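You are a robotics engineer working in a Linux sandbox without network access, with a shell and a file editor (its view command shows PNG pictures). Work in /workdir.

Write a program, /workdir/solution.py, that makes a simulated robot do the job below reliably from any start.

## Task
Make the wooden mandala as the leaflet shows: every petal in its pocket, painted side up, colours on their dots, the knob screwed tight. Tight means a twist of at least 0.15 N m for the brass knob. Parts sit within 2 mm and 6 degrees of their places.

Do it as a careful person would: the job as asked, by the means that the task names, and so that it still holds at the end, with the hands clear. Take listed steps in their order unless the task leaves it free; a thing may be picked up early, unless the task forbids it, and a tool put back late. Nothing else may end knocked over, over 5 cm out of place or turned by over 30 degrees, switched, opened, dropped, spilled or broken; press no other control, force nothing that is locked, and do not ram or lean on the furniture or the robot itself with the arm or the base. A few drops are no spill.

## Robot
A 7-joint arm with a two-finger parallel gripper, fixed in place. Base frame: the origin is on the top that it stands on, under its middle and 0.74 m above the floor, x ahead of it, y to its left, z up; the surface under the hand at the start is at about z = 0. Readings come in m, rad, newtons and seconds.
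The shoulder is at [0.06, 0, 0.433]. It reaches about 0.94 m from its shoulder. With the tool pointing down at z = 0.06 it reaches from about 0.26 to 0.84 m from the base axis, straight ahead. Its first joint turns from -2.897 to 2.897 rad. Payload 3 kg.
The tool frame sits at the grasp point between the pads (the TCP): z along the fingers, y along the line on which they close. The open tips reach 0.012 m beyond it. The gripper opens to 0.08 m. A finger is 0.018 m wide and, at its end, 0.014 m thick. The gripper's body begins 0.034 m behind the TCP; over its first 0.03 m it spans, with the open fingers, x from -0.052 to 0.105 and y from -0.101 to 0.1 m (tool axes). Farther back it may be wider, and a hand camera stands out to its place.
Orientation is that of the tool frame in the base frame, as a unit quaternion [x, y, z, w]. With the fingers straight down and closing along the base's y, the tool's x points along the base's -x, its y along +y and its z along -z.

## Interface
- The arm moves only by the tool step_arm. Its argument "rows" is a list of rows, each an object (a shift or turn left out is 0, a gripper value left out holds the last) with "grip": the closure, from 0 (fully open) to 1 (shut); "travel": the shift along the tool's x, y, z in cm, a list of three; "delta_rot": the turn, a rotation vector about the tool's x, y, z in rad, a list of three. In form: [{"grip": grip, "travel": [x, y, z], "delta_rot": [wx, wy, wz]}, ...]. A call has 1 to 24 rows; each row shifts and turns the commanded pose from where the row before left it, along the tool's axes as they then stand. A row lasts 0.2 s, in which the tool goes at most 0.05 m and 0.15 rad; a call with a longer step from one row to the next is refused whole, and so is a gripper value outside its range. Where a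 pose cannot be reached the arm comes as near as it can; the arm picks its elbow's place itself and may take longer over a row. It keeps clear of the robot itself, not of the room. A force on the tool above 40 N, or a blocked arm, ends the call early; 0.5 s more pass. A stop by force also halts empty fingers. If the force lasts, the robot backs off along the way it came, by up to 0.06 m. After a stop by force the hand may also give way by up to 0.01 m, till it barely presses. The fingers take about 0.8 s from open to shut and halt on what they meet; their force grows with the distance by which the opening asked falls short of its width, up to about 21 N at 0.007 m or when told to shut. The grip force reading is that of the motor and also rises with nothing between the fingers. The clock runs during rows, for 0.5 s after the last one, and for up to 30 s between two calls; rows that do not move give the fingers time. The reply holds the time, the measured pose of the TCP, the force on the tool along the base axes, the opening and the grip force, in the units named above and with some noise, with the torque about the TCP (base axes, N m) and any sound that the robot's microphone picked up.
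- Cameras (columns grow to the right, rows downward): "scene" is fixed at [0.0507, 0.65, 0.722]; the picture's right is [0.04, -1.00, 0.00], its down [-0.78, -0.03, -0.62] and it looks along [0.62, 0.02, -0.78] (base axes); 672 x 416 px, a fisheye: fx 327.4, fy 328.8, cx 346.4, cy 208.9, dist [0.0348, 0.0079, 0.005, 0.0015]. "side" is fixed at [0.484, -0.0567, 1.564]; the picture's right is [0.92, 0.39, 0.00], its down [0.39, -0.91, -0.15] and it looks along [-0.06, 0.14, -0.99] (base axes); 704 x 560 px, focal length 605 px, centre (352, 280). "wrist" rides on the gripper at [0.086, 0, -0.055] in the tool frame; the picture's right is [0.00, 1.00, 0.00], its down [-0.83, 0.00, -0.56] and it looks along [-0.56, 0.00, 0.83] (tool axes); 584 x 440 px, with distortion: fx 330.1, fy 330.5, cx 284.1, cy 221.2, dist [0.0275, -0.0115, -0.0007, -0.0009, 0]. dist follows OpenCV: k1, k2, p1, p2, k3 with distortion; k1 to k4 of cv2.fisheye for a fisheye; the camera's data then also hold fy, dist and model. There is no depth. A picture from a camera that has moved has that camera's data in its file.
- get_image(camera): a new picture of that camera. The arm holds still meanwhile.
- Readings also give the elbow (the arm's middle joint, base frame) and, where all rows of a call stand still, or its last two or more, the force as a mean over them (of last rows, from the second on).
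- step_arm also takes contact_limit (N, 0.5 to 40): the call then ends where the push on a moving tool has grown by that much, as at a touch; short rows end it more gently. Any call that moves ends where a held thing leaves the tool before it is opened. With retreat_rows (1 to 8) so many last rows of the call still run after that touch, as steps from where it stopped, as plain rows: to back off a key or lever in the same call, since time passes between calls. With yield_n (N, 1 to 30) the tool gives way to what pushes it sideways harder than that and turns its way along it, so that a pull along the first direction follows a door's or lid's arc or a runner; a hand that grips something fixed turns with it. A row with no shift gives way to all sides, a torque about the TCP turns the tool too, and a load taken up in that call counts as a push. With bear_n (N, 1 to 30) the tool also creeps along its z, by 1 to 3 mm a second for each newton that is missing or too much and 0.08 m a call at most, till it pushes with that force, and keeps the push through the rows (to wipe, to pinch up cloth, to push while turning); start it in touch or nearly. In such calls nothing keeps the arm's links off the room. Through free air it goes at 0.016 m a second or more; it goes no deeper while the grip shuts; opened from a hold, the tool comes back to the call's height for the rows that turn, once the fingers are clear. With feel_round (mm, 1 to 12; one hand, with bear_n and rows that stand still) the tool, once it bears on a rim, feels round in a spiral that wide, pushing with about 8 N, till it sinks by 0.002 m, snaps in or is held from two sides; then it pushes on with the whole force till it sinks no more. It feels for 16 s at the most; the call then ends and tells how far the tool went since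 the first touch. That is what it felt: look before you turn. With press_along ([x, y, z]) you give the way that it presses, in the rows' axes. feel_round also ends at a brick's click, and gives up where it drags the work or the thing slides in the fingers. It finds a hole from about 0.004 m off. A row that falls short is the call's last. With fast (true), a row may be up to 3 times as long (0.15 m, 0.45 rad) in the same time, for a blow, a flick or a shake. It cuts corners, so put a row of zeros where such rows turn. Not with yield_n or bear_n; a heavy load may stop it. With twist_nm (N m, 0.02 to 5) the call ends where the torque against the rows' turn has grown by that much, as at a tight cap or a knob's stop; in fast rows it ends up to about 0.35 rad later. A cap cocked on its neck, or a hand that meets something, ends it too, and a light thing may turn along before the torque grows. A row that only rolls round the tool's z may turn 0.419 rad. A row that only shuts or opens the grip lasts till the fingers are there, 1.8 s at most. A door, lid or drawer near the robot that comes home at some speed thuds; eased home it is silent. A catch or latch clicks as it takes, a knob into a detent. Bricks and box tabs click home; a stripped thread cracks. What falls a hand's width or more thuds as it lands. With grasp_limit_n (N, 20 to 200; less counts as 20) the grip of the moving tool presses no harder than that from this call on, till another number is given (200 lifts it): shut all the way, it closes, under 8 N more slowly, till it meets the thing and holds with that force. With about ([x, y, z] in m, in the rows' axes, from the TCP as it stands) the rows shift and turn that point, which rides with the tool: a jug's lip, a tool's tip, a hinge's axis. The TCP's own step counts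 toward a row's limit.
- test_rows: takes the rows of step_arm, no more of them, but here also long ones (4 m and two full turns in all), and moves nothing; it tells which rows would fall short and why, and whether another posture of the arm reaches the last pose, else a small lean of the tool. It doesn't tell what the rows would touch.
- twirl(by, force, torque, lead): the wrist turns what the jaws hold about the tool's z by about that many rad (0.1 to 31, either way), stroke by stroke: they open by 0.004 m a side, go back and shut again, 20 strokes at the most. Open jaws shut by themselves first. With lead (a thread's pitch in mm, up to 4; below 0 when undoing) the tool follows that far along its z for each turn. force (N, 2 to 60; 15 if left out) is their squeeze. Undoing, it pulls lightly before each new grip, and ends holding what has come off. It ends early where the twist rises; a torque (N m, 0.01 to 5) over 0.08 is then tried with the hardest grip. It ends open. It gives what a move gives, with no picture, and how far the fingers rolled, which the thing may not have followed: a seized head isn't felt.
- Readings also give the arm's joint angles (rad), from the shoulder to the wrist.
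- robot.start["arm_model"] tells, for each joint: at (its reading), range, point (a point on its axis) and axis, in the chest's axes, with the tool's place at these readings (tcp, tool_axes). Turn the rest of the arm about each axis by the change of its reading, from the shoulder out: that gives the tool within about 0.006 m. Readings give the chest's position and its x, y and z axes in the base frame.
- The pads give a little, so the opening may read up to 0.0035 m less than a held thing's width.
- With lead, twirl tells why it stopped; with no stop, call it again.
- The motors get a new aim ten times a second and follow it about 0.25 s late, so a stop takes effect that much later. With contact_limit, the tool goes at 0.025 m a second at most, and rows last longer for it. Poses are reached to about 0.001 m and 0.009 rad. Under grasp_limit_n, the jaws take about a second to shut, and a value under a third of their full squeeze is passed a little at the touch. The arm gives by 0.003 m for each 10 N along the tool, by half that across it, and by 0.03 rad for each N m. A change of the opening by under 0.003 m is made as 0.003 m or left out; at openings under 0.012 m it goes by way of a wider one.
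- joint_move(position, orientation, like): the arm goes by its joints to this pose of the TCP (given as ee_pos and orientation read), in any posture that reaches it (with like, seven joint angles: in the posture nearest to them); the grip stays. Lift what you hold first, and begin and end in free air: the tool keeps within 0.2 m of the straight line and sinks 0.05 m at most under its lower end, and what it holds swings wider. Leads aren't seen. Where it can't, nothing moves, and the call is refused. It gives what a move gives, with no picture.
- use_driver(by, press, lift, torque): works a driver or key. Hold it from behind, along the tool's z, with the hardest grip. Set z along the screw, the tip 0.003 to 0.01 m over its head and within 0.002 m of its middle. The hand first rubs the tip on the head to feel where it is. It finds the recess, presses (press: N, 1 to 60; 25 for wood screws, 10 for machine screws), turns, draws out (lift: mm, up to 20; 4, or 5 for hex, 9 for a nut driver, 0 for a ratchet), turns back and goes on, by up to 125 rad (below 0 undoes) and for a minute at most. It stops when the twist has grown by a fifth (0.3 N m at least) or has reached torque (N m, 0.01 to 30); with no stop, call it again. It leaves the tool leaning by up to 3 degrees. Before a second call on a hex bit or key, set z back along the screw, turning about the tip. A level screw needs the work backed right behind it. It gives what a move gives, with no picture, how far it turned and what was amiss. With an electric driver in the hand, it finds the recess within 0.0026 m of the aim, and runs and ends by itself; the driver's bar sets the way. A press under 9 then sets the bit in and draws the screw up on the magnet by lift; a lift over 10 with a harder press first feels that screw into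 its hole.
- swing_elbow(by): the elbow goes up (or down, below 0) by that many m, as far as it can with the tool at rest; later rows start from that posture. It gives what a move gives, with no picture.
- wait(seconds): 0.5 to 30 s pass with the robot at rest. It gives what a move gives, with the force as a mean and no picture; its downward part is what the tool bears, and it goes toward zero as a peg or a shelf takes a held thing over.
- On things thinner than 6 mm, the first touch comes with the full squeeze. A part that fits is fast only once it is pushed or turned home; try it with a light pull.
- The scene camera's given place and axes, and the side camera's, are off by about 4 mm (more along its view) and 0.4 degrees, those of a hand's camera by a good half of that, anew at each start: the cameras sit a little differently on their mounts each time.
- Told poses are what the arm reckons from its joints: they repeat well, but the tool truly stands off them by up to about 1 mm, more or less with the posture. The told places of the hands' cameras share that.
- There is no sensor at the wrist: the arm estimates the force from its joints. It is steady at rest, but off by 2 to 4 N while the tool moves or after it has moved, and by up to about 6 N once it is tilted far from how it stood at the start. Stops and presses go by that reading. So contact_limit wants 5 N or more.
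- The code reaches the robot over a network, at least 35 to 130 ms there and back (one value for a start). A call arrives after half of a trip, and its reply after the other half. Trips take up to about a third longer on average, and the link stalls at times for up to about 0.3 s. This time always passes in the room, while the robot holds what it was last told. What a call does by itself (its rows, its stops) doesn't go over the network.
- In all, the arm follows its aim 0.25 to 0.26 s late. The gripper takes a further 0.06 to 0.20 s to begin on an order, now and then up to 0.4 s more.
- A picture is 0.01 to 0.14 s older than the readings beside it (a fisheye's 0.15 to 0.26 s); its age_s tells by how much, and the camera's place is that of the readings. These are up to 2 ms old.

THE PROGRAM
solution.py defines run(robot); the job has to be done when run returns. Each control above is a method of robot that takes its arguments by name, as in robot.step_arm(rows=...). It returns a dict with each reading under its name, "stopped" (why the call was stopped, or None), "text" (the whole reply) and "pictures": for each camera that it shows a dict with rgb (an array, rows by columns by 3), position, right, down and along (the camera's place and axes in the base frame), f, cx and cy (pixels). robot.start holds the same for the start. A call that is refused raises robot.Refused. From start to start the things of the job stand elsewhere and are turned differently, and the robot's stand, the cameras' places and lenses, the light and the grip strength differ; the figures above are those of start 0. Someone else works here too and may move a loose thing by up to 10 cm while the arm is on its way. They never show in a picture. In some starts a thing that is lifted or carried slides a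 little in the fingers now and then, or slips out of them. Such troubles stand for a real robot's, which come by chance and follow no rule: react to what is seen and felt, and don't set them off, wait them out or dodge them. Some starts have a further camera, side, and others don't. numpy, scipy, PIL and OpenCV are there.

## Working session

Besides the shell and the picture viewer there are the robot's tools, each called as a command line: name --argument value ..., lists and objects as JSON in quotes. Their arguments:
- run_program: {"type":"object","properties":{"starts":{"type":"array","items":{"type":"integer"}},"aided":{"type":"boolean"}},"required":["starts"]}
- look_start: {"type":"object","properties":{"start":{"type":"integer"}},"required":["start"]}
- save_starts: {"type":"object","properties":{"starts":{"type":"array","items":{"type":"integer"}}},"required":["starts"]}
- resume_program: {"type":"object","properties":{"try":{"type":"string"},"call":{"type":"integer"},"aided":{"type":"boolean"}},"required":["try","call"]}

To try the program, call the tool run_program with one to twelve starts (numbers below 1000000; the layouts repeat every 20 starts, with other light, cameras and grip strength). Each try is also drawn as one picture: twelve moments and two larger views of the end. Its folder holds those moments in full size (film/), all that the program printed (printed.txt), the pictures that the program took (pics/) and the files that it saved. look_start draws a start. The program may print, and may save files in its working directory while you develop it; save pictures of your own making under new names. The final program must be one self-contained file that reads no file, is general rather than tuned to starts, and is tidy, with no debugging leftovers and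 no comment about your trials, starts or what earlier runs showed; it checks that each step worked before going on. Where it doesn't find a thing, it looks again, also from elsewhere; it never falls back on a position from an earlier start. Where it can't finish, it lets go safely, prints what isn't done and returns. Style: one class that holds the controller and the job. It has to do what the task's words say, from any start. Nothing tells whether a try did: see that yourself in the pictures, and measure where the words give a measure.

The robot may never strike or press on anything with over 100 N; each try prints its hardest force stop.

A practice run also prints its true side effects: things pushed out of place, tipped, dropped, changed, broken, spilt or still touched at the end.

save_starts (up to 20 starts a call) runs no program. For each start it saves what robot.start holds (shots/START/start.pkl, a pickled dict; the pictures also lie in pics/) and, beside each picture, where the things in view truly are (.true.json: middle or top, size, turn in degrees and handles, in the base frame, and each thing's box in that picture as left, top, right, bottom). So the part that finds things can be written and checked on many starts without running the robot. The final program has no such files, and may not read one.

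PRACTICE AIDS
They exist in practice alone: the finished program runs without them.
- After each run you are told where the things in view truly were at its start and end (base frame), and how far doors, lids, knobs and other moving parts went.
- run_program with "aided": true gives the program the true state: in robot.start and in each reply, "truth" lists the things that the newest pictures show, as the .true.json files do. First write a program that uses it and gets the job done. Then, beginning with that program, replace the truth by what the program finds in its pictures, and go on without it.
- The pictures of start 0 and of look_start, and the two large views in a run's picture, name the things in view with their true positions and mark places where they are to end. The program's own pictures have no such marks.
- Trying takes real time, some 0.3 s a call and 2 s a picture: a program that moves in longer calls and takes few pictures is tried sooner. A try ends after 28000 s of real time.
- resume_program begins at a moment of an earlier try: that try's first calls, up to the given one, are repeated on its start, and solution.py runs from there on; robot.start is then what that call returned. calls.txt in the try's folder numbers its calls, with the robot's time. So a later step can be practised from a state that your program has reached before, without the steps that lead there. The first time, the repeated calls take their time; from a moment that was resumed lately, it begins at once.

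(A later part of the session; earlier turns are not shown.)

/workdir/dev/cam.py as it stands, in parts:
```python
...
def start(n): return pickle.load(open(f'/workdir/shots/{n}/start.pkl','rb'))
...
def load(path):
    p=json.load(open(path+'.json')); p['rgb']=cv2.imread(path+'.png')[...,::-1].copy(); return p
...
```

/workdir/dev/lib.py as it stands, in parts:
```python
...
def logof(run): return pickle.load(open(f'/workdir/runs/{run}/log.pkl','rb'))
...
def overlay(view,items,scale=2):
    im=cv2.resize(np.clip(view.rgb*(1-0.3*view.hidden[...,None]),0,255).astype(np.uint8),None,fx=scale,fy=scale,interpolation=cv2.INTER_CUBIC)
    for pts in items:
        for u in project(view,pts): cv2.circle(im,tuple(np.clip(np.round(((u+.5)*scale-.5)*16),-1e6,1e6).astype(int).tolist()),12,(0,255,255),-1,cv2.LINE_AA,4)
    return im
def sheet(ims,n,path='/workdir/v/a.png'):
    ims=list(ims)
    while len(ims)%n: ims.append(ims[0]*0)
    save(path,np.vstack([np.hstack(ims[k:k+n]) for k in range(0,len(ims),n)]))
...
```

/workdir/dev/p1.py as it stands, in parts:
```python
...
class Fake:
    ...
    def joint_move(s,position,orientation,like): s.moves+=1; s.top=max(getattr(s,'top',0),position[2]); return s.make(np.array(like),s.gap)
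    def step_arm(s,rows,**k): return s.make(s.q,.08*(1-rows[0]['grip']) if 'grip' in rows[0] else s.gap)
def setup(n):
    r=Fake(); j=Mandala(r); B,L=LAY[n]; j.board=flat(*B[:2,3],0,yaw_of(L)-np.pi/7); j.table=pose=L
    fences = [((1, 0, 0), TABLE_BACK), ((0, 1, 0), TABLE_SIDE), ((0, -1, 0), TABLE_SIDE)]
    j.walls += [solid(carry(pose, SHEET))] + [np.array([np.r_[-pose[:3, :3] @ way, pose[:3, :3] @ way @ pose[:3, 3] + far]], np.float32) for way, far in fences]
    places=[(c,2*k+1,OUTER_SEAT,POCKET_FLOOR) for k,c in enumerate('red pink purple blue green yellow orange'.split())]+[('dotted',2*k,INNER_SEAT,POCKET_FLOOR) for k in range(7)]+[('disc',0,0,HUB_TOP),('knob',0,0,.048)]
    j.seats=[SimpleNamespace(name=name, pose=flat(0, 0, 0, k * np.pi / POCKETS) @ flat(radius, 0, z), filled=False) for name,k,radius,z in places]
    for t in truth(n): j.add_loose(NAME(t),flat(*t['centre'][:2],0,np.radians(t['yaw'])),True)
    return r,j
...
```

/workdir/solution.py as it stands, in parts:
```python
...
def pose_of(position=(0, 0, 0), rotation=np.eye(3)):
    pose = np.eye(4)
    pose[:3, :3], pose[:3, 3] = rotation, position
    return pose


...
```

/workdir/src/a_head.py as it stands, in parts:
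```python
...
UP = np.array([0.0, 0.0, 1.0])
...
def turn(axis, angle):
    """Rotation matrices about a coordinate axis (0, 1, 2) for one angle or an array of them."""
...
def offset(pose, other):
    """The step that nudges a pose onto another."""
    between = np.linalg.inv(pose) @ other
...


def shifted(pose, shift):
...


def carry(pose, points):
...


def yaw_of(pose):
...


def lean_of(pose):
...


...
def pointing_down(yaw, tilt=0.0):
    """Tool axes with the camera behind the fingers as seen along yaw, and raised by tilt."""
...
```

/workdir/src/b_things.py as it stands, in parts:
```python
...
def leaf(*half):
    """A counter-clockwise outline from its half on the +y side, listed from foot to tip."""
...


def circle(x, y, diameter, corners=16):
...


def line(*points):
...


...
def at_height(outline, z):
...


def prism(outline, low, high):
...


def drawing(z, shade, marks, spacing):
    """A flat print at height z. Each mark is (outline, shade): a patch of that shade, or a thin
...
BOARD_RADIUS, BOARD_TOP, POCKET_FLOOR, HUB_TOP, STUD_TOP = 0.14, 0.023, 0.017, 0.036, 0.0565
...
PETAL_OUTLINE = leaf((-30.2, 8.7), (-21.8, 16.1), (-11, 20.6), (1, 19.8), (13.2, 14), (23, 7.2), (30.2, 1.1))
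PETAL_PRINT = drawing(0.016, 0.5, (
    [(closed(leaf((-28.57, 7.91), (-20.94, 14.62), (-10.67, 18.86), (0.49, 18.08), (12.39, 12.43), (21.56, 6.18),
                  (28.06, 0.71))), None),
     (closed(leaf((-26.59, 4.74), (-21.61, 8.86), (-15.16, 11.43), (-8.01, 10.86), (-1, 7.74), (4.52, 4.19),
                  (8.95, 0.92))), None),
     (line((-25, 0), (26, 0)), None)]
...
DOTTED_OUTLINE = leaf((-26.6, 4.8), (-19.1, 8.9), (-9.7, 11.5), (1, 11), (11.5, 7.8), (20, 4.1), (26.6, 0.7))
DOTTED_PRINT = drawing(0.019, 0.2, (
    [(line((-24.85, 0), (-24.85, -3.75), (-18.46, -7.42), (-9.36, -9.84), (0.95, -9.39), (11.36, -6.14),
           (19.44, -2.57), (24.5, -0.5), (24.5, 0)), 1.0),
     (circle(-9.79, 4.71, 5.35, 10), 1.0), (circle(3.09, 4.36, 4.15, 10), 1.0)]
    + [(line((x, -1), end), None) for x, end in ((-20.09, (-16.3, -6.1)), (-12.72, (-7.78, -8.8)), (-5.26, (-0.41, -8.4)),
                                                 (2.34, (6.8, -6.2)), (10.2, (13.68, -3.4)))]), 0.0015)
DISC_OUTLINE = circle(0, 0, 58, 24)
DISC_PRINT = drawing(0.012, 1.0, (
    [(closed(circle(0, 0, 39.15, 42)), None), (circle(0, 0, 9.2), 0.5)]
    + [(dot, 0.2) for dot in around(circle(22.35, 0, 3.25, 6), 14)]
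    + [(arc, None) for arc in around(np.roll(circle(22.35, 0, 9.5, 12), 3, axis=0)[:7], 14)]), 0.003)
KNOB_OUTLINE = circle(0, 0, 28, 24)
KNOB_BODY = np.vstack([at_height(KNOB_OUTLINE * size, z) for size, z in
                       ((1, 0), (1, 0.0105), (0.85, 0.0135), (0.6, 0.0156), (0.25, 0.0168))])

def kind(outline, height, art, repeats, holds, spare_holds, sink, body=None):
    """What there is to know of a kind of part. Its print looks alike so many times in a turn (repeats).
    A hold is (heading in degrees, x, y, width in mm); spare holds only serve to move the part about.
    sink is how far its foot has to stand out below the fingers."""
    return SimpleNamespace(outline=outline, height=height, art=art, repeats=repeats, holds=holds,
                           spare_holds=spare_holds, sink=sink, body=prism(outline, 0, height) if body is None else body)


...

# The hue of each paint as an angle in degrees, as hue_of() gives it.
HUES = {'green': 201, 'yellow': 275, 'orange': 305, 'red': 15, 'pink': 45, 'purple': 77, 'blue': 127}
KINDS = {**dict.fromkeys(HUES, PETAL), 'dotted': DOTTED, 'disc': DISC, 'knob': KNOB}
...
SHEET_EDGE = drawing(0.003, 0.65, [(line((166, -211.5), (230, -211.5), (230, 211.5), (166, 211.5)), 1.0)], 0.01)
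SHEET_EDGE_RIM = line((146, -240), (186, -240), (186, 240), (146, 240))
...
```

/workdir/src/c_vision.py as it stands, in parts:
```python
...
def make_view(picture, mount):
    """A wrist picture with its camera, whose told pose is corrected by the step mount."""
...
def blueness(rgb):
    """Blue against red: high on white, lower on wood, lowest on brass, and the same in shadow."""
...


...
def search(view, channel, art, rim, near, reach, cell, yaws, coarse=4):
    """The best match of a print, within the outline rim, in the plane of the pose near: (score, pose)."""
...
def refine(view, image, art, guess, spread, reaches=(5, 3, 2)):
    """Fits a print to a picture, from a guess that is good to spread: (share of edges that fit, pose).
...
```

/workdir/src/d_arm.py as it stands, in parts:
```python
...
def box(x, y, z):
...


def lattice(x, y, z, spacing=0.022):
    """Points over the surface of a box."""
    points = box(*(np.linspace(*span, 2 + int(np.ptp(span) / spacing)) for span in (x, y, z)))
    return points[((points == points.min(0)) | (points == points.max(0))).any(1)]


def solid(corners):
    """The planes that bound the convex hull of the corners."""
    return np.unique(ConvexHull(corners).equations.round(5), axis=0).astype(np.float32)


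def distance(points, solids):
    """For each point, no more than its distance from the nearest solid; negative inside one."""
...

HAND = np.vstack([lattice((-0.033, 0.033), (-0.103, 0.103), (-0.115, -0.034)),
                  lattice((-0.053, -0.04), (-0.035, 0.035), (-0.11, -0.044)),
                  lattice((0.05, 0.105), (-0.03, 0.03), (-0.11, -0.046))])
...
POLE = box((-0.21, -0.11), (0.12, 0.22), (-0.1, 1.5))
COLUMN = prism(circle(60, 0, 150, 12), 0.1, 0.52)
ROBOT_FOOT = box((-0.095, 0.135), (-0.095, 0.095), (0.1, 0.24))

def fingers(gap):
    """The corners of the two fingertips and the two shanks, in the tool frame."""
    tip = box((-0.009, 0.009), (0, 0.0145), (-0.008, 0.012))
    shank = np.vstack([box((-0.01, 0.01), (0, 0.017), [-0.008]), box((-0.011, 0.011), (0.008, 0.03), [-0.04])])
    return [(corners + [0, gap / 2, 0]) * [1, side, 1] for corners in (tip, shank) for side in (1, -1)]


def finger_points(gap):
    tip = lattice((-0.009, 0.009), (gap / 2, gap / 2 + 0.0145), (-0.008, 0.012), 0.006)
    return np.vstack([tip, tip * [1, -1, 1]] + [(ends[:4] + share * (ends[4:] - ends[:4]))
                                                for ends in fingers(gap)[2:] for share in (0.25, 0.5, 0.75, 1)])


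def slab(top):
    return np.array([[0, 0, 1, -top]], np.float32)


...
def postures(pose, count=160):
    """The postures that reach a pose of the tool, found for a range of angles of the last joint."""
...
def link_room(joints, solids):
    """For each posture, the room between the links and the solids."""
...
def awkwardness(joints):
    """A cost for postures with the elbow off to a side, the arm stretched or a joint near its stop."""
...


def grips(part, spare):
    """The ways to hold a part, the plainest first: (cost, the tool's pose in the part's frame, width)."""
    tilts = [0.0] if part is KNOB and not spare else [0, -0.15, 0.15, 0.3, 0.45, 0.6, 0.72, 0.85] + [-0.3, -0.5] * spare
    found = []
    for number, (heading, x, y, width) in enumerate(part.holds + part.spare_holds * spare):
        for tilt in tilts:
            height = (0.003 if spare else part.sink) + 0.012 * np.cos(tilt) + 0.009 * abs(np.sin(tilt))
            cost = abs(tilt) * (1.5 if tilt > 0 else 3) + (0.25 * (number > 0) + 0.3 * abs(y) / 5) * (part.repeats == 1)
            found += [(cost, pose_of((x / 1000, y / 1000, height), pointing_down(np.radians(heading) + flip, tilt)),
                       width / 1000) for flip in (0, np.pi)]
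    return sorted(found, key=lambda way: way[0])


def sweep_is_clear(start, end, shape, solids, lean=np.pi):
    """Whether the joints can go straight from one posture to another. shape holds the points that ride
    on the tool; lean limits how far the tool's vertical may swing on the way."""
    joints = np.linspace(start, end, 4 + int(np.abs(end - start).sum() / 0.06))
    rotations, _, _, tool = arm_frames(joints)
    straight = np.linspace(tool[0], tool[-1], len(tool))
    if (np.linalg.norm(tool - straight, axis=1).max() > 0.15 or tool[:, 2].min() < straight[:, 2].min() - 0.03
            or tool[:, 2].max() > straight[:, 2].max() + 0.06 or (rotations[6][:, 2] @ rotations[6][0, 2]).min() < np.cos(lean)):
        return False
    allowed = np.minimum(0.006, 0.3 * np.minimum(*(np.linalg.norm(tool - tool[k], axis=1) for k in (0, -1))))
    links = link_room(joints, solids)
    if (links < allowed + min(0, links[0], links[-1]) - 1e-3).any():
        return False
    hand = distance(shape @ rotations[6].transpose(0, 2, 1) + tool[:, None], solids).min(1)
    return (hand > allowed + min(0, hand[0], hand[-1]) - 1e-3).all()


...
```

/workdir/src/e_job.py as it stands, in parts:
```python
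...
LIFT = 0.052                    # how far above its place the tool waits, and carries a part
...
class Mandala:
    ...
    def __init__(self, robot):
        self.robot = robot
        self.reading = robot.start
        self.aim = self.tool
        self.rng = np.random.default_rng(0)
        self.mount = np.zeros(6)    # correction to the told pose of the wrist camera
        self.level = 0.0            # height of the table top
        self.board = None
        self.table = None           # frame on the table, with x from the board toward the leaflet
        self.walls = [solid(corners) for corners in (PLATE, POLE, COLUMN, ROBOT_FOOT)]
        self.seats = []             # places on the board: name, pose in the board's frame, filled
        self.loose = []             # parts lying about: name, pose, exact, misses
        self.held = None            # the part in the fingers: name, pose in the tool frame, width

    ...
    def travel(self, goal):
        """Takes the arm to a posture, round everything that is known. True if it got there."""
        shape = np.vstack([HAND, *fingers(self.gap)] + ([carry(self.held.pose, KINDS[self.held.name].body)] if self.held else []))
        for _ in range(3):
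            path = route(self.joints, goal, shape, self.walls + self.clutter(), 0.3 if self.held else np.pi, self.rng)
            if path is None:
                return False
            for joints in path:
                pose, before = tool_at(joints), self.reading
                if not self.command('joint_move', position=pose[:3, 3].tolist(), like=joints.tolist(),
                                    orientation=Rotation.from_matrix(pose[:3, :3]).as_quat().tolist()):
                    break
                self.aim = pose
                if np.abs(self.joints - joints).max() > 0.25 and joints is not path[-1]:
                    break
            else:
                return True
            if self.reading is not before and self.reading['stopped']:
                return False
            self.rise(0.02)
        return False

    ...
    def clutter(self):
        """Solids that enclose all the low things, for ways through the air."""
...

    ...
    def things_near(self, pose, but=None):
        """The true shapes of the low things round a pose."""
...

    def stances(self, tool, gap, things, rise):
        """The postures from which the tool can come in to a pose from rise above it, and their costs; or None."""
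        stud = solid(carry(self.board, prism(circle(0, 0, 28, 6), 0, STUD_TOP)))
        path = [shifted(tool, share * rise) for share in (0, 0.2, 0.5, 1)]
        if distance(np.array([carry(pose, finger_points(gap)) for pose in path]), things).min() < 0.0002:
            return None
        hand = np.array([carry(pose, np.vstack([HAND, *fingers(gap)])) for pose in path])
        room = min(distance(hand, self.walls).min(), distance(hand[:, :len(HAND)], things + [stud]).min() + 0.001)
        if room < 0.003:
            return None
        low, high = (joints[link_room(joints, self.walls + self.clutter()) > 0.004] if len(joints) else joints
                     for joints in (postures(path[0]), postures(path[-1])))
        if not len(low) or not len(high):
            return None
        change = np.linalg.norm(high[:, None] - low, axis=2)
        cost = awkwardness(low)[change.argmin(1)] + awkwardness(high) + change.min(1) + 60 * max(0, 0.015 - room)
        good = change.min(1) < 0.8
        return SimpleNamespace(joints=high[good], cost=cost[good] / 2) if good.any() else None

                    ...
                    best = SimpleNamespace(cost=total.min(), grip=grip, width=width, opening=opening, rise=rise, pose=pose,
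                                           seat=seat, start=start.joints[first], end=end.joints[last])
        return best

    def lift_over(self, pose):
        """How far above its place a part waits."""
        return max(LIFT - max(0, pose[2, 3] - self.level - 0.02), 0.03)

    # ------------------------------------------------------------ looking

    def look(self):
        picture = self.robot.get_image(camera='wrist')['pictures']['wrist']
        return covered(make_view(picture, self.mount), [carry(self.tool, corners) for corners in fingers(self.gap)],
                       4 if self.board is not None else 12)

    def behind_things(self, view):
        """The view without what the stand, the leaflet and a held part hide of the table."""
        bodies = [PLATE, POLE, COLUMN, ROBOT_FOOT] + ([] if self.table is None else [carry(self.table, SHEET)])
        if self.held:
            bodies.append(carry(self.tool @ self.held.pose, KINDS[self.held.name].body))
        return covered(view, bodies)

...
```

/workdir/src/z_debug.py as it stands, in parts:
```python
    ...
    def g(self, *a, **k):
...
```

View /workdir/v/a.png

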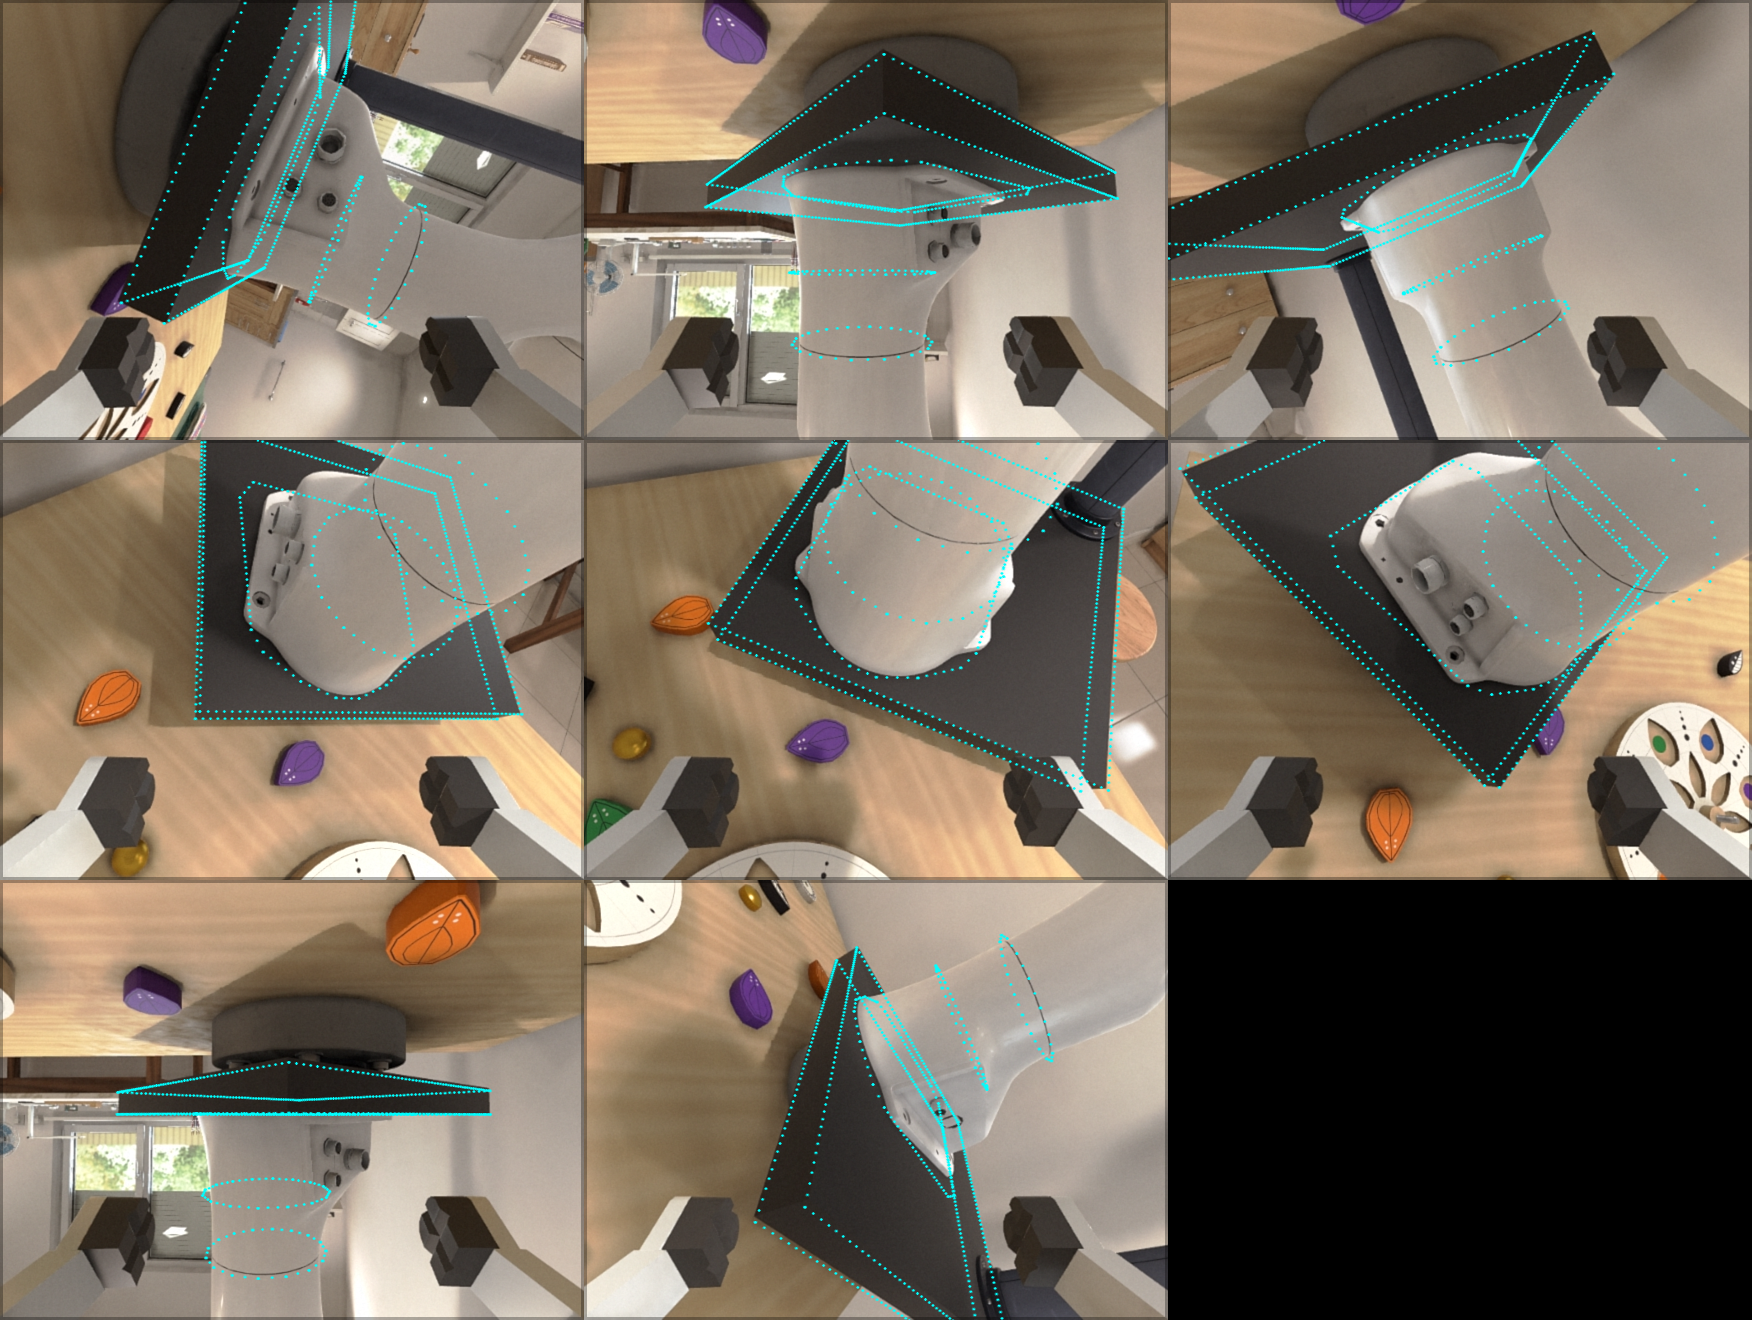

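```bash
cd /workdir; cat src/[a-d]_*.py > solution.py; cat >> solution.py <<'E'
import pickle
def run(robot):
    c=robot.start['pictures']['scene']; eye=np.array(c['position']); z=np.array(c['along']); x=np.array(c['right']); y=np.array(c['down']); out=[]
    robot.step_arm(rows=[{'travel':[0,0,-4]}]*4)
    at=eye+0.3*z
    for name,A in (('from+x',np.c_[-z,x,-y]),('from-x',np.c_[z,x,y]),('from-x',np.c_[z,-x,-y]),('from+x',np.c_[-z,-x,y]),('side',np.c_[-x,z,y]),('side',np.c_[x,-z,y]),('below',np.c_[y,x,-z]),('below',np.c_[x,-y,-z]),('below',np.c_[-y,-x,-z]),('below',np.c_[-x,y,-z])):
        u,_,vt=np.linalg.svd(A); A=u@vt
        if np.linalg.det(A)<0: print('det',name); continue
        T=pose_of(at+A[:,2]*.05,A)
        try: r=robot.joint_move(position=T[:3,3].tolist(),orientation=Rotation.from_matrix(A).as_quat().tolist())
        except robot.Refused as e: print(name,'refused'); continue
        out.append((r['ee_pos'],r['orientation'],robot.get_image(camera='scene')['pictures']['scene'])); print(name,r['stopped'])
    pickle.dump(out,open('hand.pkl','wb'))
E
```

```text
(no output)
```

run_program --starts '[18]' --aided true

```text
start 18: the program ran to its end; ended at 20 s after 15 calls; force stops 0; side effects: none; picture: runs/014_start18/film.png
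truly, at the start (base frame, m): red petal middle [0.501, 0.235, 0.008], turned -72.0 degrees; orange petal middle [0.117, -0.204, 0.008], turned -42.0 degrees; yellow petal middle [0.586, 0.306, 0.008], turned -109.0 degrees; green petal middle [0.317, -0.143, 0.008], turned -124.0 degrees; blue petal middle [0.757, 0.164, 0.008], turned 60.0 degrees; purple petal middle [0.186, -0.015, 0.008], turned -56.0 degrees; pink petal middle [0.677, 0.203, 0.008], turned 79.0 degrees; dotted petal middle [0.363, 0.298, 0.01], turned 89.0 degrees; dotted petal middle [0.347, -0.252, 0.01], turned -155.0 degrees; dotted petal middle [0.59, 0.161, 0.01], turned -146.0 degrees; dotted petal middle [0.238, -0.248, 0.01], turned 167.0 degrees; dotted petal middle [0.641, 0.125, 0.01], turned -29.0 degrees; dotted petal middle [0.307, -0.358, 0.01], turned -60.0 degrees; dotted petal middle [0.55, 0.422, 0.01], turned -33.0 degrees; scalloped disc middle [0.216, -0.419, 0.006], turned -138.0 degrees; brass knob middle [0.25, -0.173, 0.009], turned 117.0 degrees
truly, at the end (base frame, m): red petal middle [0.501, 0.235, 0.008], turned -72.0 degrees; orange petal middle [0.117, -0.204, 0.008], turned -42.0 degrees; yellow petal middle [0.586, 0.306, 0.008], turned -109.0 degrees; green petal middle [0.317, -0.143, 0.008], turned -124.0 degrees; blue petal middle [0.757, 0.164, 0.008], turned 60.0 degrees; purple petal middle [0.186, -0.015, 0.008], turned -56.0 degrees; pink petal middle [0.677, 0.203, 0.008], turned 79.0 degrees; dotted petal middle [0.363, 0.298, 0.01], turned 89.0 degrees; dotted petal middle [0.347, -0.252, 0.01], turned -155.0 degrees; dotted petal middle [0.59, 0.161, 0.01], turned -146.0 degrees; dotted petal middle [0.238, -0.248, 0.01], turned 167.0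 degrees; dotted petal middle [0.641, 0.125, 0.01], turned -29.0 degrees; dotted petal middle [0.307, -0.358, 0.01], turned -60.0 degrees; dotted petal middle [0.55, 0.422, 0.01], turned -33.0 degrees; scalloped disc middle [0.216, -0.419, 0.006], turned -138.0 degrees; brass knob middle [0.25, -0.173, 0.009], turned 117.0 degrees
from+x refused
from-x None
from-x refused
from+x None
side None
side None
below refused
below refused
below refused
below refused
```

```bash
cd /workdir/dev; cat > w4.py <<'E'
from lib import *
from itertools import combinations
O=pickle.load(open('../runs/014_start18/hand.pkl','rb'))
def edges(c): return np.vstack([np.linspace(c[a],c[b],max(2,int(np.linalg.norm(c[a]-c[b])/.004))) for a,b in combinations(range(8),2) if (np.abs(c[a]-c[b])>1e-6).sum()==1])
B=[box((-0.033, 0.033), (-0.103, 0.103), (-0.115, -0.034)),box((-0.053, -0.04), (-0.035, 0.035), (-0.11, -0.044)),box((0.05, 0.105), (-0.03, 0.03), (-0.11, -0.046))]
ims=[]
for p,q,c in O:
    T=pose_of(p,Rotation.from_quat(q).as_matrix()); K=np.array([[c['f'],0,c['cx']],[0,c['fy'],c['cy']],[0,0,1]]); R=np.array([c['right'],c['down'],c['along']])
    S=3; im=cv2.resize(np.array(c['rgb']),None,fx=S,fy=S,interpolation=cv2.INTER_CUBIC); im=(255*(im/255)**.7).astype(np.uint8)
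    for b,col in zip(B,((0,255,255),(255,255,0),(255,0,255))):
        u=cv2.fisheye.projectPoints(((carry(T,edges(b))-c['position'])@R.T)[None],np.zeros(3),np.zeros(3),K,np.array(c['dist']))[0][0]
        for w in u: cv2.circle(im,tuple(((w+.5)*S).astype(int).tolist()),1,col,-1)
    ims.append(im[624-330:624+330,1040-420:1040+420])
sheet(ims,2)
E
python w4.py
```

```text
(no output)
```

View /workdir/v/a.png

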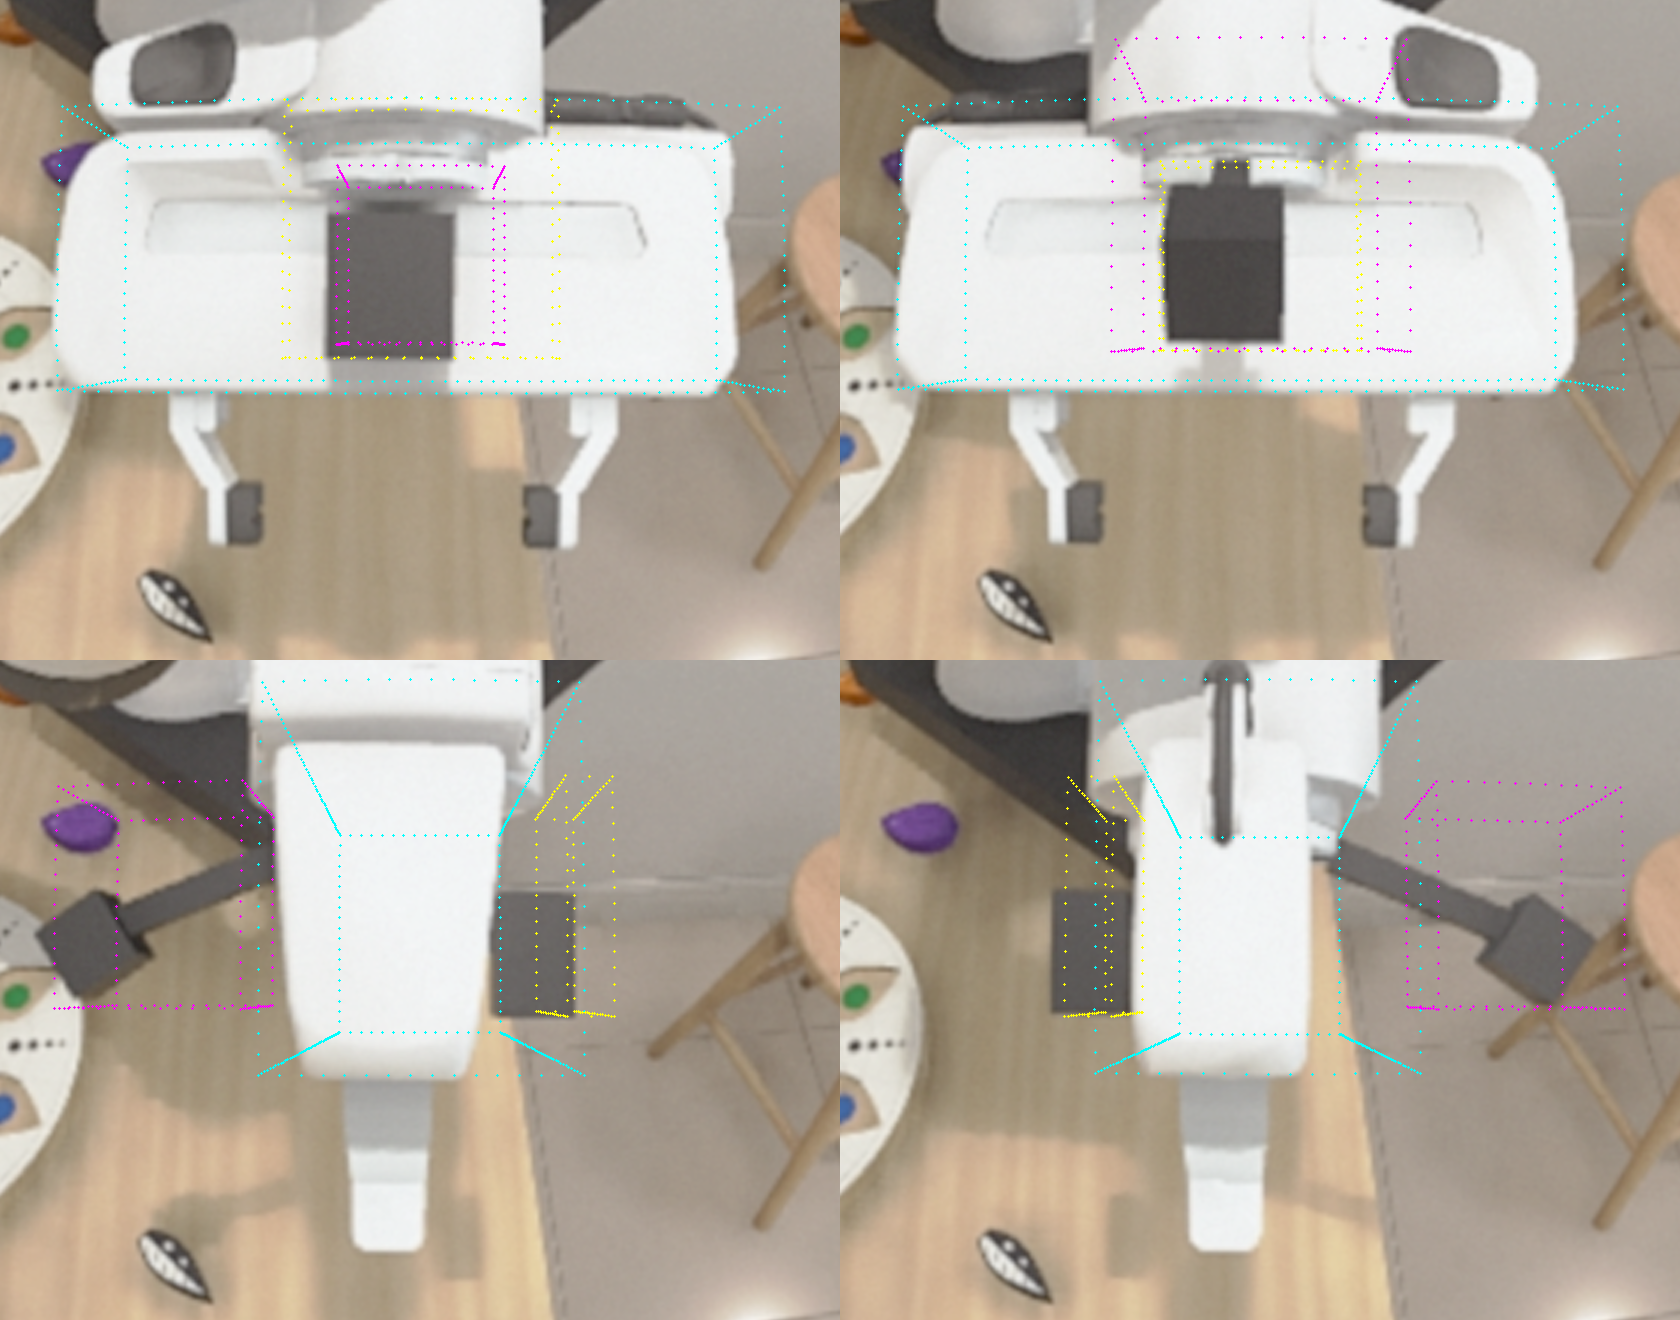

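```bash
cd /workdir; python - <<'E'
import re
p='src/d_arm.py'; s=open(p).read()
a=s.index('def lattice'); b=s.index('def solid')
s=s[:a]+'''def skin(bodies, spacing):
    """Points over the surfaces of convex bodies, which are given by their corners."""
    shares = np.array([(i, j, 24 - i - j) for i in range(25) for j in range(25 - i)]) / 24
    points = np.vstack(bodies + [shares @ body[facet] for body in bodies for facet in ConvexHull(body).simplices])
    kept = np.unique(np.floor(points / spacing), axis=0, return_index=True)[1]
    return np.vstack(bodies + [points[kept]])


'''+s[b:]
a=s.index('HAND = np.vstack'); b=s.index('def fingers')
s=s[:a]+'''HAND = skin([np.vstack([box((-0.021, 0.021), (-0.1, 0.1), [-0.034]), box((-0.026, 0.026), (-0.104, 0.104), [-0.05]),
                        box((-0.033, 0.033), (-0.1, 0.1), [-0.112])]),
             box((-0.053, -0.03), (-0.019, 0.019), (-0.09, -0.044)),
             np.vstack([box([0.03], (-0.007, 0.007), (-0.098, -0.082)), box([0.08], (-0.007, 0.007), (-0.077, -0.062))]),
             np.array([(x, y, z) for y in (-0.015, 0.015)
                       for x, z in ((0.107, -0.068), (0.094, -0.046), (0.071, -0.062), (0.087, -0.084))])], 0.014)
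PLATE = box((-0.2, 0.147), (-0.13, 0.22), (0.069, 0.1))
STAND = [PLATE, box((-0.21, -0.11), (0.12, 0.22), (-0.1, 1.5)), prism(circle(0, 0, 200, 12), 0, 0.07),
         np.vstack([at_height(leaf((-80, 80), (-60, 97), (75, 90), (96, 79), (121, 46), (135, 12)), 0.1),
                    box((-0.07, 0.05), (-0.078, 0.078), [0.19]), at_height(circle(60, 0, 120, 8), 0.24)]),
         np.vstack([at_height(circle(60, 0, 120, 12), 0.2), prism(circle(60, 0, 160, 12), 0.36, 0.52)])]


'''+s[b:]
a=s.index('def finger_points'); b=s.index('def slab')
s=s[:a]+'''FINGER = skin(fingers(0)[::2], 0.005)


def finger_points(gap):
    return np.vstack([(FINGER + [0, gap / 2, 0]) * [1, side, 1] for side in (1, -1)])


'''+s[b:]
a=s.index('def grips'); b=s.index('def sweep_is_clear')
s=s[:a]+'''def grips(part, spare):
    """The ways to hold a part, the plainest first: (cost, the tool's pose in the part's frame, width).

    Spare ones take it at any heading, and only serve to move it about."""
    tilts = [0.0] if part is KNOB and not spare else [0, -0.15, 0.15, 0.3, 0.45, 0.6, 0.72, 0.85] + [-0.3, -0.45] * spare
    holds = [(heading, x, 0.25 * (k > 0) * (part.repeats == 1)) for k, (heading, x) in enumerate(part.holds)]
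    if spare and part.repeats == 1:
        holds += [(heading, part.outline[:, 0].mean() * 500, 0.5 + abs(np.sin(np.radians(2 * heading))))
                  for heading in range(15, 180, 15)]
    found = []
    for heading, x, cost in holds:
        across = turn(2, np.radians(heading))[:2, 1]
        reach = (part.outline - [x / 1000, 0]) @ across
        middle = [x / 1000, 0] + across * (reach.max() + reach.min()) / 2
        for tilt in tilts:
            height = (0.003 if spare else part.sink) + 0.012 * np.cos(tilt) + 0.009 * abs(np.sin(tilt))
            found += [(cost + abs(tilt) * (1.5 if tilt > 0 else 3),
                       pose_of((*middle, height), pointing_down(np.radians(heading) + flip, tilt)), np.ptp(reach))
                      for flip in (0, np.pi)]
    return sorted(found, key=lambda way: way[0])


'''+s[b:]
open(p,'w').write(s)
p='src/b_things.py'; s=open(p).read()
a=s.index('\n\ndef kind('); b=s.index('# The hue of each')
s=s[:a]+'''
def kind(outline, height, art, repeats, holds, sink, body=None):
    """What there is to know of a kind of part. Its print looks alike so many times in a turn (repeats).
    A hold is (heading in degrees, x in mm); sink is how far its foot has to stand out below the fingers."""
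    return SimpleNamespace(outline=outline, height=height, art=art, repeats=repeats, holds=holds, sink=sink,
                           body=prism(outline, 0, height) if body is None else body)


PETAL = kind(PETAL_OUTLINE, 0.016, PETAL_PRINT, 1, [(0, -7), (24, -5), (-24, -5)], 0.0072)
DOTTED = kind(DOTTED_OUTLINE, 0.019, DOTTED_PRINT, 1, [(0, 1.5), (0, 4.5), (0, -2)], 0.0076)
DISC = kind(DISC_OUTLINE, 0.012, DISC_PRINT, 14, [(k * 180 / 7, 0) for k in range(7)], 0.0025)
KNOB = kind(KNOB_OUTLINE, 0.017, None, 8, [(k * 22.5, 0) for k in range(8)], 0.0018, KNOB_BODY)

'''+s[b:]
open(p,'w').write(s)

p='src/e_job.py'; s=open(p).read()
s=s.replace("[solid(corners) for corners in (PLATE, POLE, COLUMN, ROBOT_FOOT)]","[solid(corners) for corners in STAND]")
s=s.replace("bodies = [PLATE, POLE, COLUMN, ROBOT_FOOT] + (","bodies = STAND + (")
a=s.index('    def stances'); b=s.index('    # ------------------------------------------------------------ looking')
s=s[:a]+'''    def stances(self, pose, grip, part, gap, things, drop):
        """How the tool can come to a part's pose: along rise, and straight down by drop at the last.

        Gives rise, the postures to start from and their costs; or None."""
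        tool = pose @ grip
        back = -tool[:3, 2] * [1, 1, 0]
        height = max(LIFT - drop, 0.012)
        for toll, rise in ((0, height * UP), (0.2, height * (0.8 * UP + 1.2 * back)), (0.4, height * (0.55 * UP + 2 * back))):
            shifts = np.array([0 * UP] + [drop * UP + share * rise for share in (0, 0.25, 0.5, 0.75, 1)])[:, None]
            hand, tips, load = (points + shifts for points in
                                (carry(tool, HAND), carry(tool, finger_points(gap)), carry(pose, part.body)))
            if distance(tips[0], things) .min() < 0.0002 or distance(hand[0], self.walls).min() < 0.003:
                return None
            room = min(distance(np.hstack([hand, tips, load]), self.walls).min(), distance(hand, things).min())
            if room > 0.003 and distance(np.hstack([tips, load])[2:], things).min() > 0.0002:
                break
            if np.linalg.norm(back) < 0.1:
                return None
        else:
            return None
        low, high = (joints[link_room(joints, self.walls + self.clutter()) > 0.004] if len(joints) else joints
                     for joints in (postures(tool), postures(shifted(tool, drop * UP + rise))))
        if not len(low) or not len(high):
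            return None
        change = np.linalg.norm(high[:, None] - low, axis=2)
        cost = awkwardness(low)[change.argmin(1)] + awkwardness(high) + change.min(1) + 80 * max(0, 0.015 - room)
        good = change.min(1) < 0.8
        return SimpleNamespace(rise=drop * UP + rise, joints=high[good], cost=toll + cost[good] / 2) if good.any() else None

    def choose_grip(self, item, places, spare=False):
        """The best way to take a part and put it down at one of the places, given as (cost, pose, seat); or None."""
        best, part, things = None, KINDS[item.name], self.things_near(item.pose, item)
        there = [self.things_near(pose, item) for _, pose, _ in places]
        for cost, grip, width in grips(part, spare):
            if best and cost + min(place[0] for place in places) > best.cost - 0.3:
                break
            cost += 2 * sum(np.linalg.norm(offset(item.pose @ grip, failed) * [30, 30, 30, 1, 1, 1]) < 0.35
                            for failed in item.failed)
            for opening in (width + 0.013, width + 0.005):
                start = self.stances(item.pose, grip, part, opening, things, 0.003)
                if start:
                    break
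                cost += 0.4
            else:
                continue
            start.cost += 0.05 * np.linalg.norm(start.joints - self.joints, axis=1)
            for (extra, pose, seat), obstacles in zip(places, there):
                if best and cost + extra + start.cost.min() > best.cost:
                    continue
                end = self.stances(pose, grip, part, width + 0.007, obstacles, self.entry(seat) + 0.002)
                if end is None:
                    continue
                total = (cost + extra + start.cost[:, None] + end.cost
                         + 0.15 * np.linalg.norm(start.joints[:, None] - end.joints, axis=2))
                if best is None or total.min() < best.cost:
                    first, last = np.unravel_index(total.argmin(), total.shape)
                    best = SimpleNamespace(cost=total.min(), grip=grip, width=width, opening=opening, pose=pose, seat=seat,
                                           start=start.joints[first], rise=start.rise, end=end.joints[last], fall=end.rise)
        return best

    @staticmethod
    def entry(seat):
        """How far above its seat a part first meets the pocket's rim or the stud."""
        return 0.0 if seat is None else (STUD_TOP if seat.name in ('disc', 'knob') else BOARD_TOP) - seat.pose[2, 3]

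'''+s[b:]
s=s.replace("0.3 if self.held else np.pi","0.14 if self.held else np.pi")
open(p,'w').write(s)
E
sed -i 's/things) \.min()/things).min()/' src/e_job.py
cd dev; python -c "
from lib import *
print(len(HAND),len(FINGER))
for k in (PETAL,DOTTED,DISC,KNOB): print([(round(w,4),g[:2,3].round(4).tolist()) for c,g,w in grips(k,False)[:8:2]])"
(python p1.py 2 5 6 8 11 > o1.txt 2>&1 &  python p1.py 16 17 18 19 0 > o2.txt 2>&1; wait); cat o1.txt o2.txt
```

```text
467 216
[(np.float64(0.0412), [-0.007, 0.0]), (np.float64(0.0412), [-0.007, 0.0]), (np.float64(0.0421), [-0.0052, 0.0005]), (np.float64(0.0421), [-0.0052, -0.0005])]
[(np.float64(0.023), [0.0015, 0.0]), (np.float64(0.023), [0.0015, 0.0]), (np.float64(0.023), [0.0045, 0.0]), (np.float64(0.023), [-0.002, 0.0])]
[(np.float64(0.0585), [0.0, 0.0]), (np.float64(0.0583), [0.0, 0.0]), (np.float64(0.0581), [0.0, 0.0]), (np.float64(0.0585), [0.0, 0.0])]
[(np.float64(0.0282), [0.0, 0.0]), (np.float64(0.028), [0.0, 0.0]), (np.float64(0.0282), [0.0, -0.0]), (np.float64(0.028), [0.0, 0.0])]
2 71s gre 0.15 | ora 0.60 | pur RELAY 0.72 > 0.00 | blu 0.45 | dot 0.72 | dot 0.30 | dot 0.00 h0.23 | dot RELAY 0.60 > 0.00 | dot 0.30 | dis 0.15 | kno RELAY 0.30 h0.37 > 0.00
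5 53s yel IMPOSSIBLE[0.601 0.448] | ora 0.30 | pur 0.85 h0.37 | blu 0.15 | dot 0.72 | dis 0.30
6 62s gre 0.30 | ora 0.30 | blu RELAY 0.85 h0.22 > 0.72 | dot 0.15 | dot 0.45 | dot 0.00 h0.23 | dot 0.45
8 52s yel 0.00 h0.23 | red 0.15 h0.24 | blu 0.15 | dot 0.30 | dot RELAY 0.72 > 0.00 | dot 0.15 h0.38 | dis 0.00 h0.23
11 37s gre 0.15 | yel 0.45 h0.20 | ora 0.15 h0.23 | pur RELAY 0.72 > 0.00 | blu RELAY 0.00 > 0.15
16 47s gre 0.15 | red 0.45 | pur RELAY 0.72 > 0.00 | dot 0.72 | dot 0.15 | dot 0.00 h0.15
17 61s pur 0.85 | dot RELAY 0.60 > 0.00 | dot 0.15 h0.22 | dot 0.45 h0.23 | dis 0.30 | kno 0.00 h0.32
18 29s pur RELAY 0.72 > 0.15 | dot 0.30 | dot 0.00 h0.22 | dis 0.00 h0.23
19 61s gre RELAY 0.45 > 0.00 | pur 0.85 | dot 0.72 | dot 0.30 | dis 0.00 h0.23 | kno RELAY 0.30 > 0.00
0 24s blu 0.15 | dot RELAY 0.60 > 0.00 | dot RELAY 0.45 > 0.00 | dis 0.15 | kno 0.00 h0.22
```

```bash
cd /workdir/dev; cat > w5.py <<'E'
from p1 import *
r,j=setup(5); item=[i for i in j.loose if i.name=='yellow'][0]
print(carry(np.linalg.inv(j.table),item.pose[:3,3]), np.degrees(yaw_of(item.pose)-yaw_of(j.table)), np.degrees(yaw_of(j.table)))
things=j.things_near(item.pose,item)
for c,g,w in grips(PETAL,True):
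    T=item.pose@g; a=distance(carry(T,finger_points(w+.005)),things).min(); b=[distance(carry(T,HAND),[s]).min() for s in j.walls]
    if a>0 and min(b)>0:
        J=postures(T); print(round(c,2),np.round(np.degrees(yaw_of(T)-yaw_of(j.table))),round(np.pi-lean_of(g),2),round(a,4),np.round(b[-4:-2],3),len(J),len(J) and link_room(J,j.walls+j.clutter()).max())
E
python w5.py | head -30; python -c "
import cv2
a=cv2.imread('../shots/5/pics/000_scene.png'); cv2.imwrite('../v/a.png',cv2.resize(a,None,fx=2,fy=2,interpolation=cv2.INTER_CUBIC))"
```

```text
[0.304 0.275 0.   ] 82.0 0.0
```

View /workdir/v/a.png

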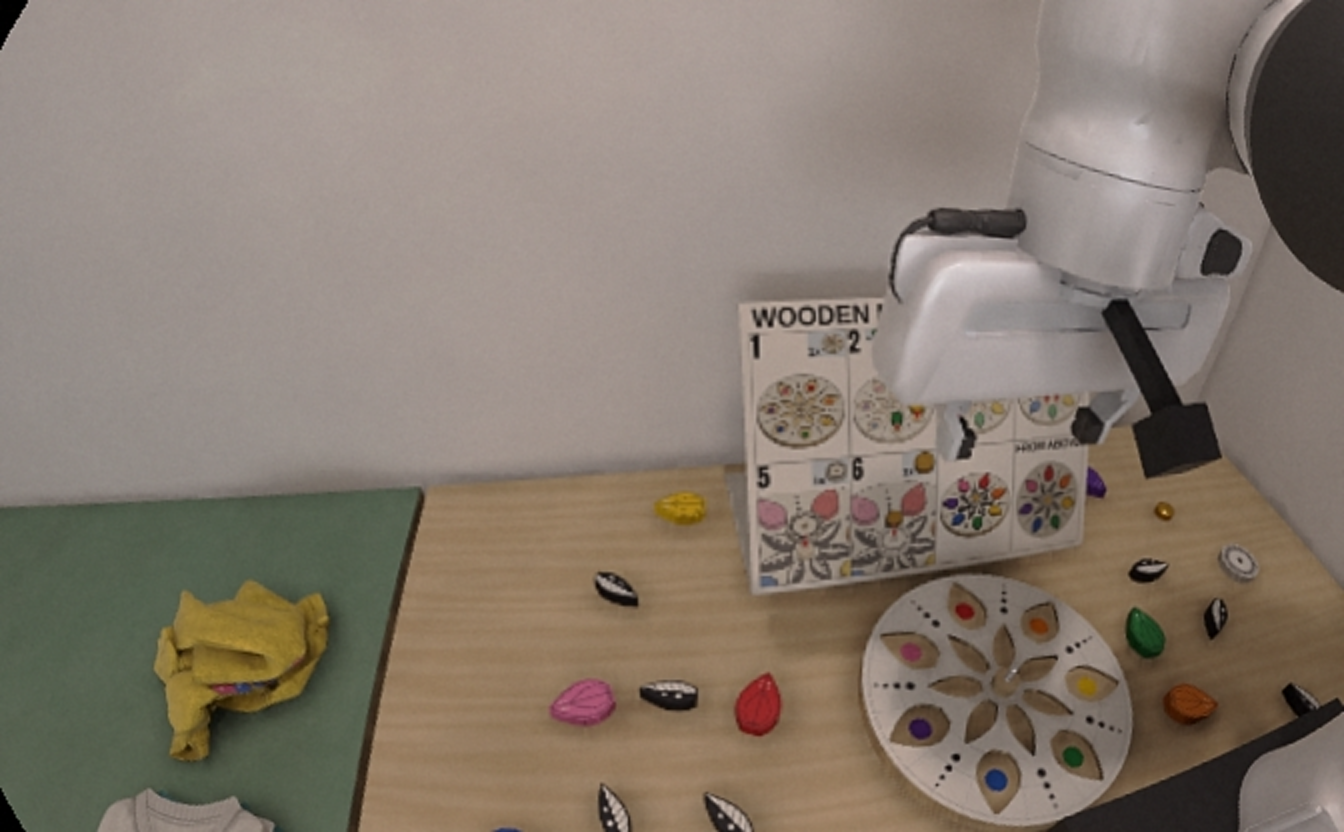

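```bash
cd /workdir/dev; cat > w6.py <<'E'
from lib import *
LAY=pickle.load(open('layouts.pkl','rb'))
for n in range(20): B,L=LAY[n]; print(n,np.round(carry(np.linalg.inv(L),B[:3,3])[:2],3),round(np.degrees(yaw_of(L)),1),end=' | ')
print()
def sheet_art():
    a=drawing(0,0.65,[(line((0,-211.5),(299,-211.5),(299,211.5),(0,211.5)),1.0)],0.01)
    T=pose_of((.166,0,.003),turn(1,-np.pi/3))
    return SimpleNamespace(points=carry(T,a.points),normals=a.normals@T[:3,:3].T,tangents=a.tangents@T[:3,:3].T,on_line=a.on_line)
A=sheet_art(); ims=[]
for run,lay in (('010_start3',3),('013_start18',18)):
    m=pickle.load(open(f'../runs/{run}/mount.pkl','rb')) if lay==18 else pickle.load(open(f'../runs/{run}/state.pkl','rb'))['mount']
    B,L=LAY[lay]
    for k in (0,1,3):
        v=make_view(logof(run)[k][2],m); s,p=search(v,blueness,SHEET_EDGE,SHEET_EDGE_RIM,L,.012,.002,np.radians(np.arange(-2.5,2.6,.25)),5)
        q,p2=refine(v,blueness(v.rgb),A,p,(.005,.005,1e-5,1e-5,1e-5,.02))
        print(run,k,round(s,2),p[:2,3],np.degrees(yaw_of(p)),round(q,2),p2[:2,3],np.degrees(yaw_of(p2)),B[:2,3])
        if k<2: ims.append(overlay(v,[carry(p2,A.points),carry(p2,np.linspace([.38,-.6,0],[.38,.6,0],60))],1))
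sheet(ims,2)
E
python w6.py
```

```text
0 [ 0.007 -0.021] -45.0 | 1 [0.    0.015] 0.0 | 2 [0.005 0.005] -90.0 | 3 [-0.007  0.   ] -45.0 | 4 [0. 0.] -90.0 | 5 [ 0.005 -0.005] 0.0 | 6 [-0.007 -0.049] -45.0 | 7 [-0.005  0.005] 0.0 | 8 [-0.005  0.   ] 0.0 | 9 [-0.01   0.015] 0.0 | 10 [-0.01  -0.005] -90.0 | 11 [-0.005  0.005] 0.0 | 12 [-0.007 -0.   ] -45.0 | 13 [-0.005 -0.03 ] 0.0 | 14 [0.    0.005] 0.0 | 15 [-0.01   0.005] 0.0 | 16 [-0.01  0.  ] 0.0 | 17 [0.011 0.018] -45.0 | 18 [ 0.004 -0.025] -45.0 | 19 [0. 0.] -90.0 | 
010_start3 0 0.72 [ 0.4065 -0.0293] -45.000000000000014 0.79 [ 0.4098 -0.0278] -45.15471287664922 [ 0.41 -0.03]
010_start3 1 0.6 [ 0.4164 -0.0194] -45.000000000000014 0.88 [ 0.4171 -0.0201] -45.03653247775913 [ 0.41 -0.03]
010_start3 3 0.38 [ 0.4192 -0.0223] -45.25000000000001 0.95 [ 0.4123 -0.0275] -44.98097904937768 [ 0.41 -0.03]
013_start18 0 0.75 [0.4178 0.0636] -44.250000000000014 0.73 [0.4189 0.0648] -44.15127691737421 [0.407 0.045]
013_start18 1 0.65 [0.4163 0.0622] -44.250000000000014 0.91 [0.4185 0.0653] -44.07902843843691 [0.407 0.045]
013_start18 3 0.33 [0.4248 0.0707] -43.25000000000002 0.76 [0.4207 0.0661] -43.972179327320745 [0.407 0.045]
```

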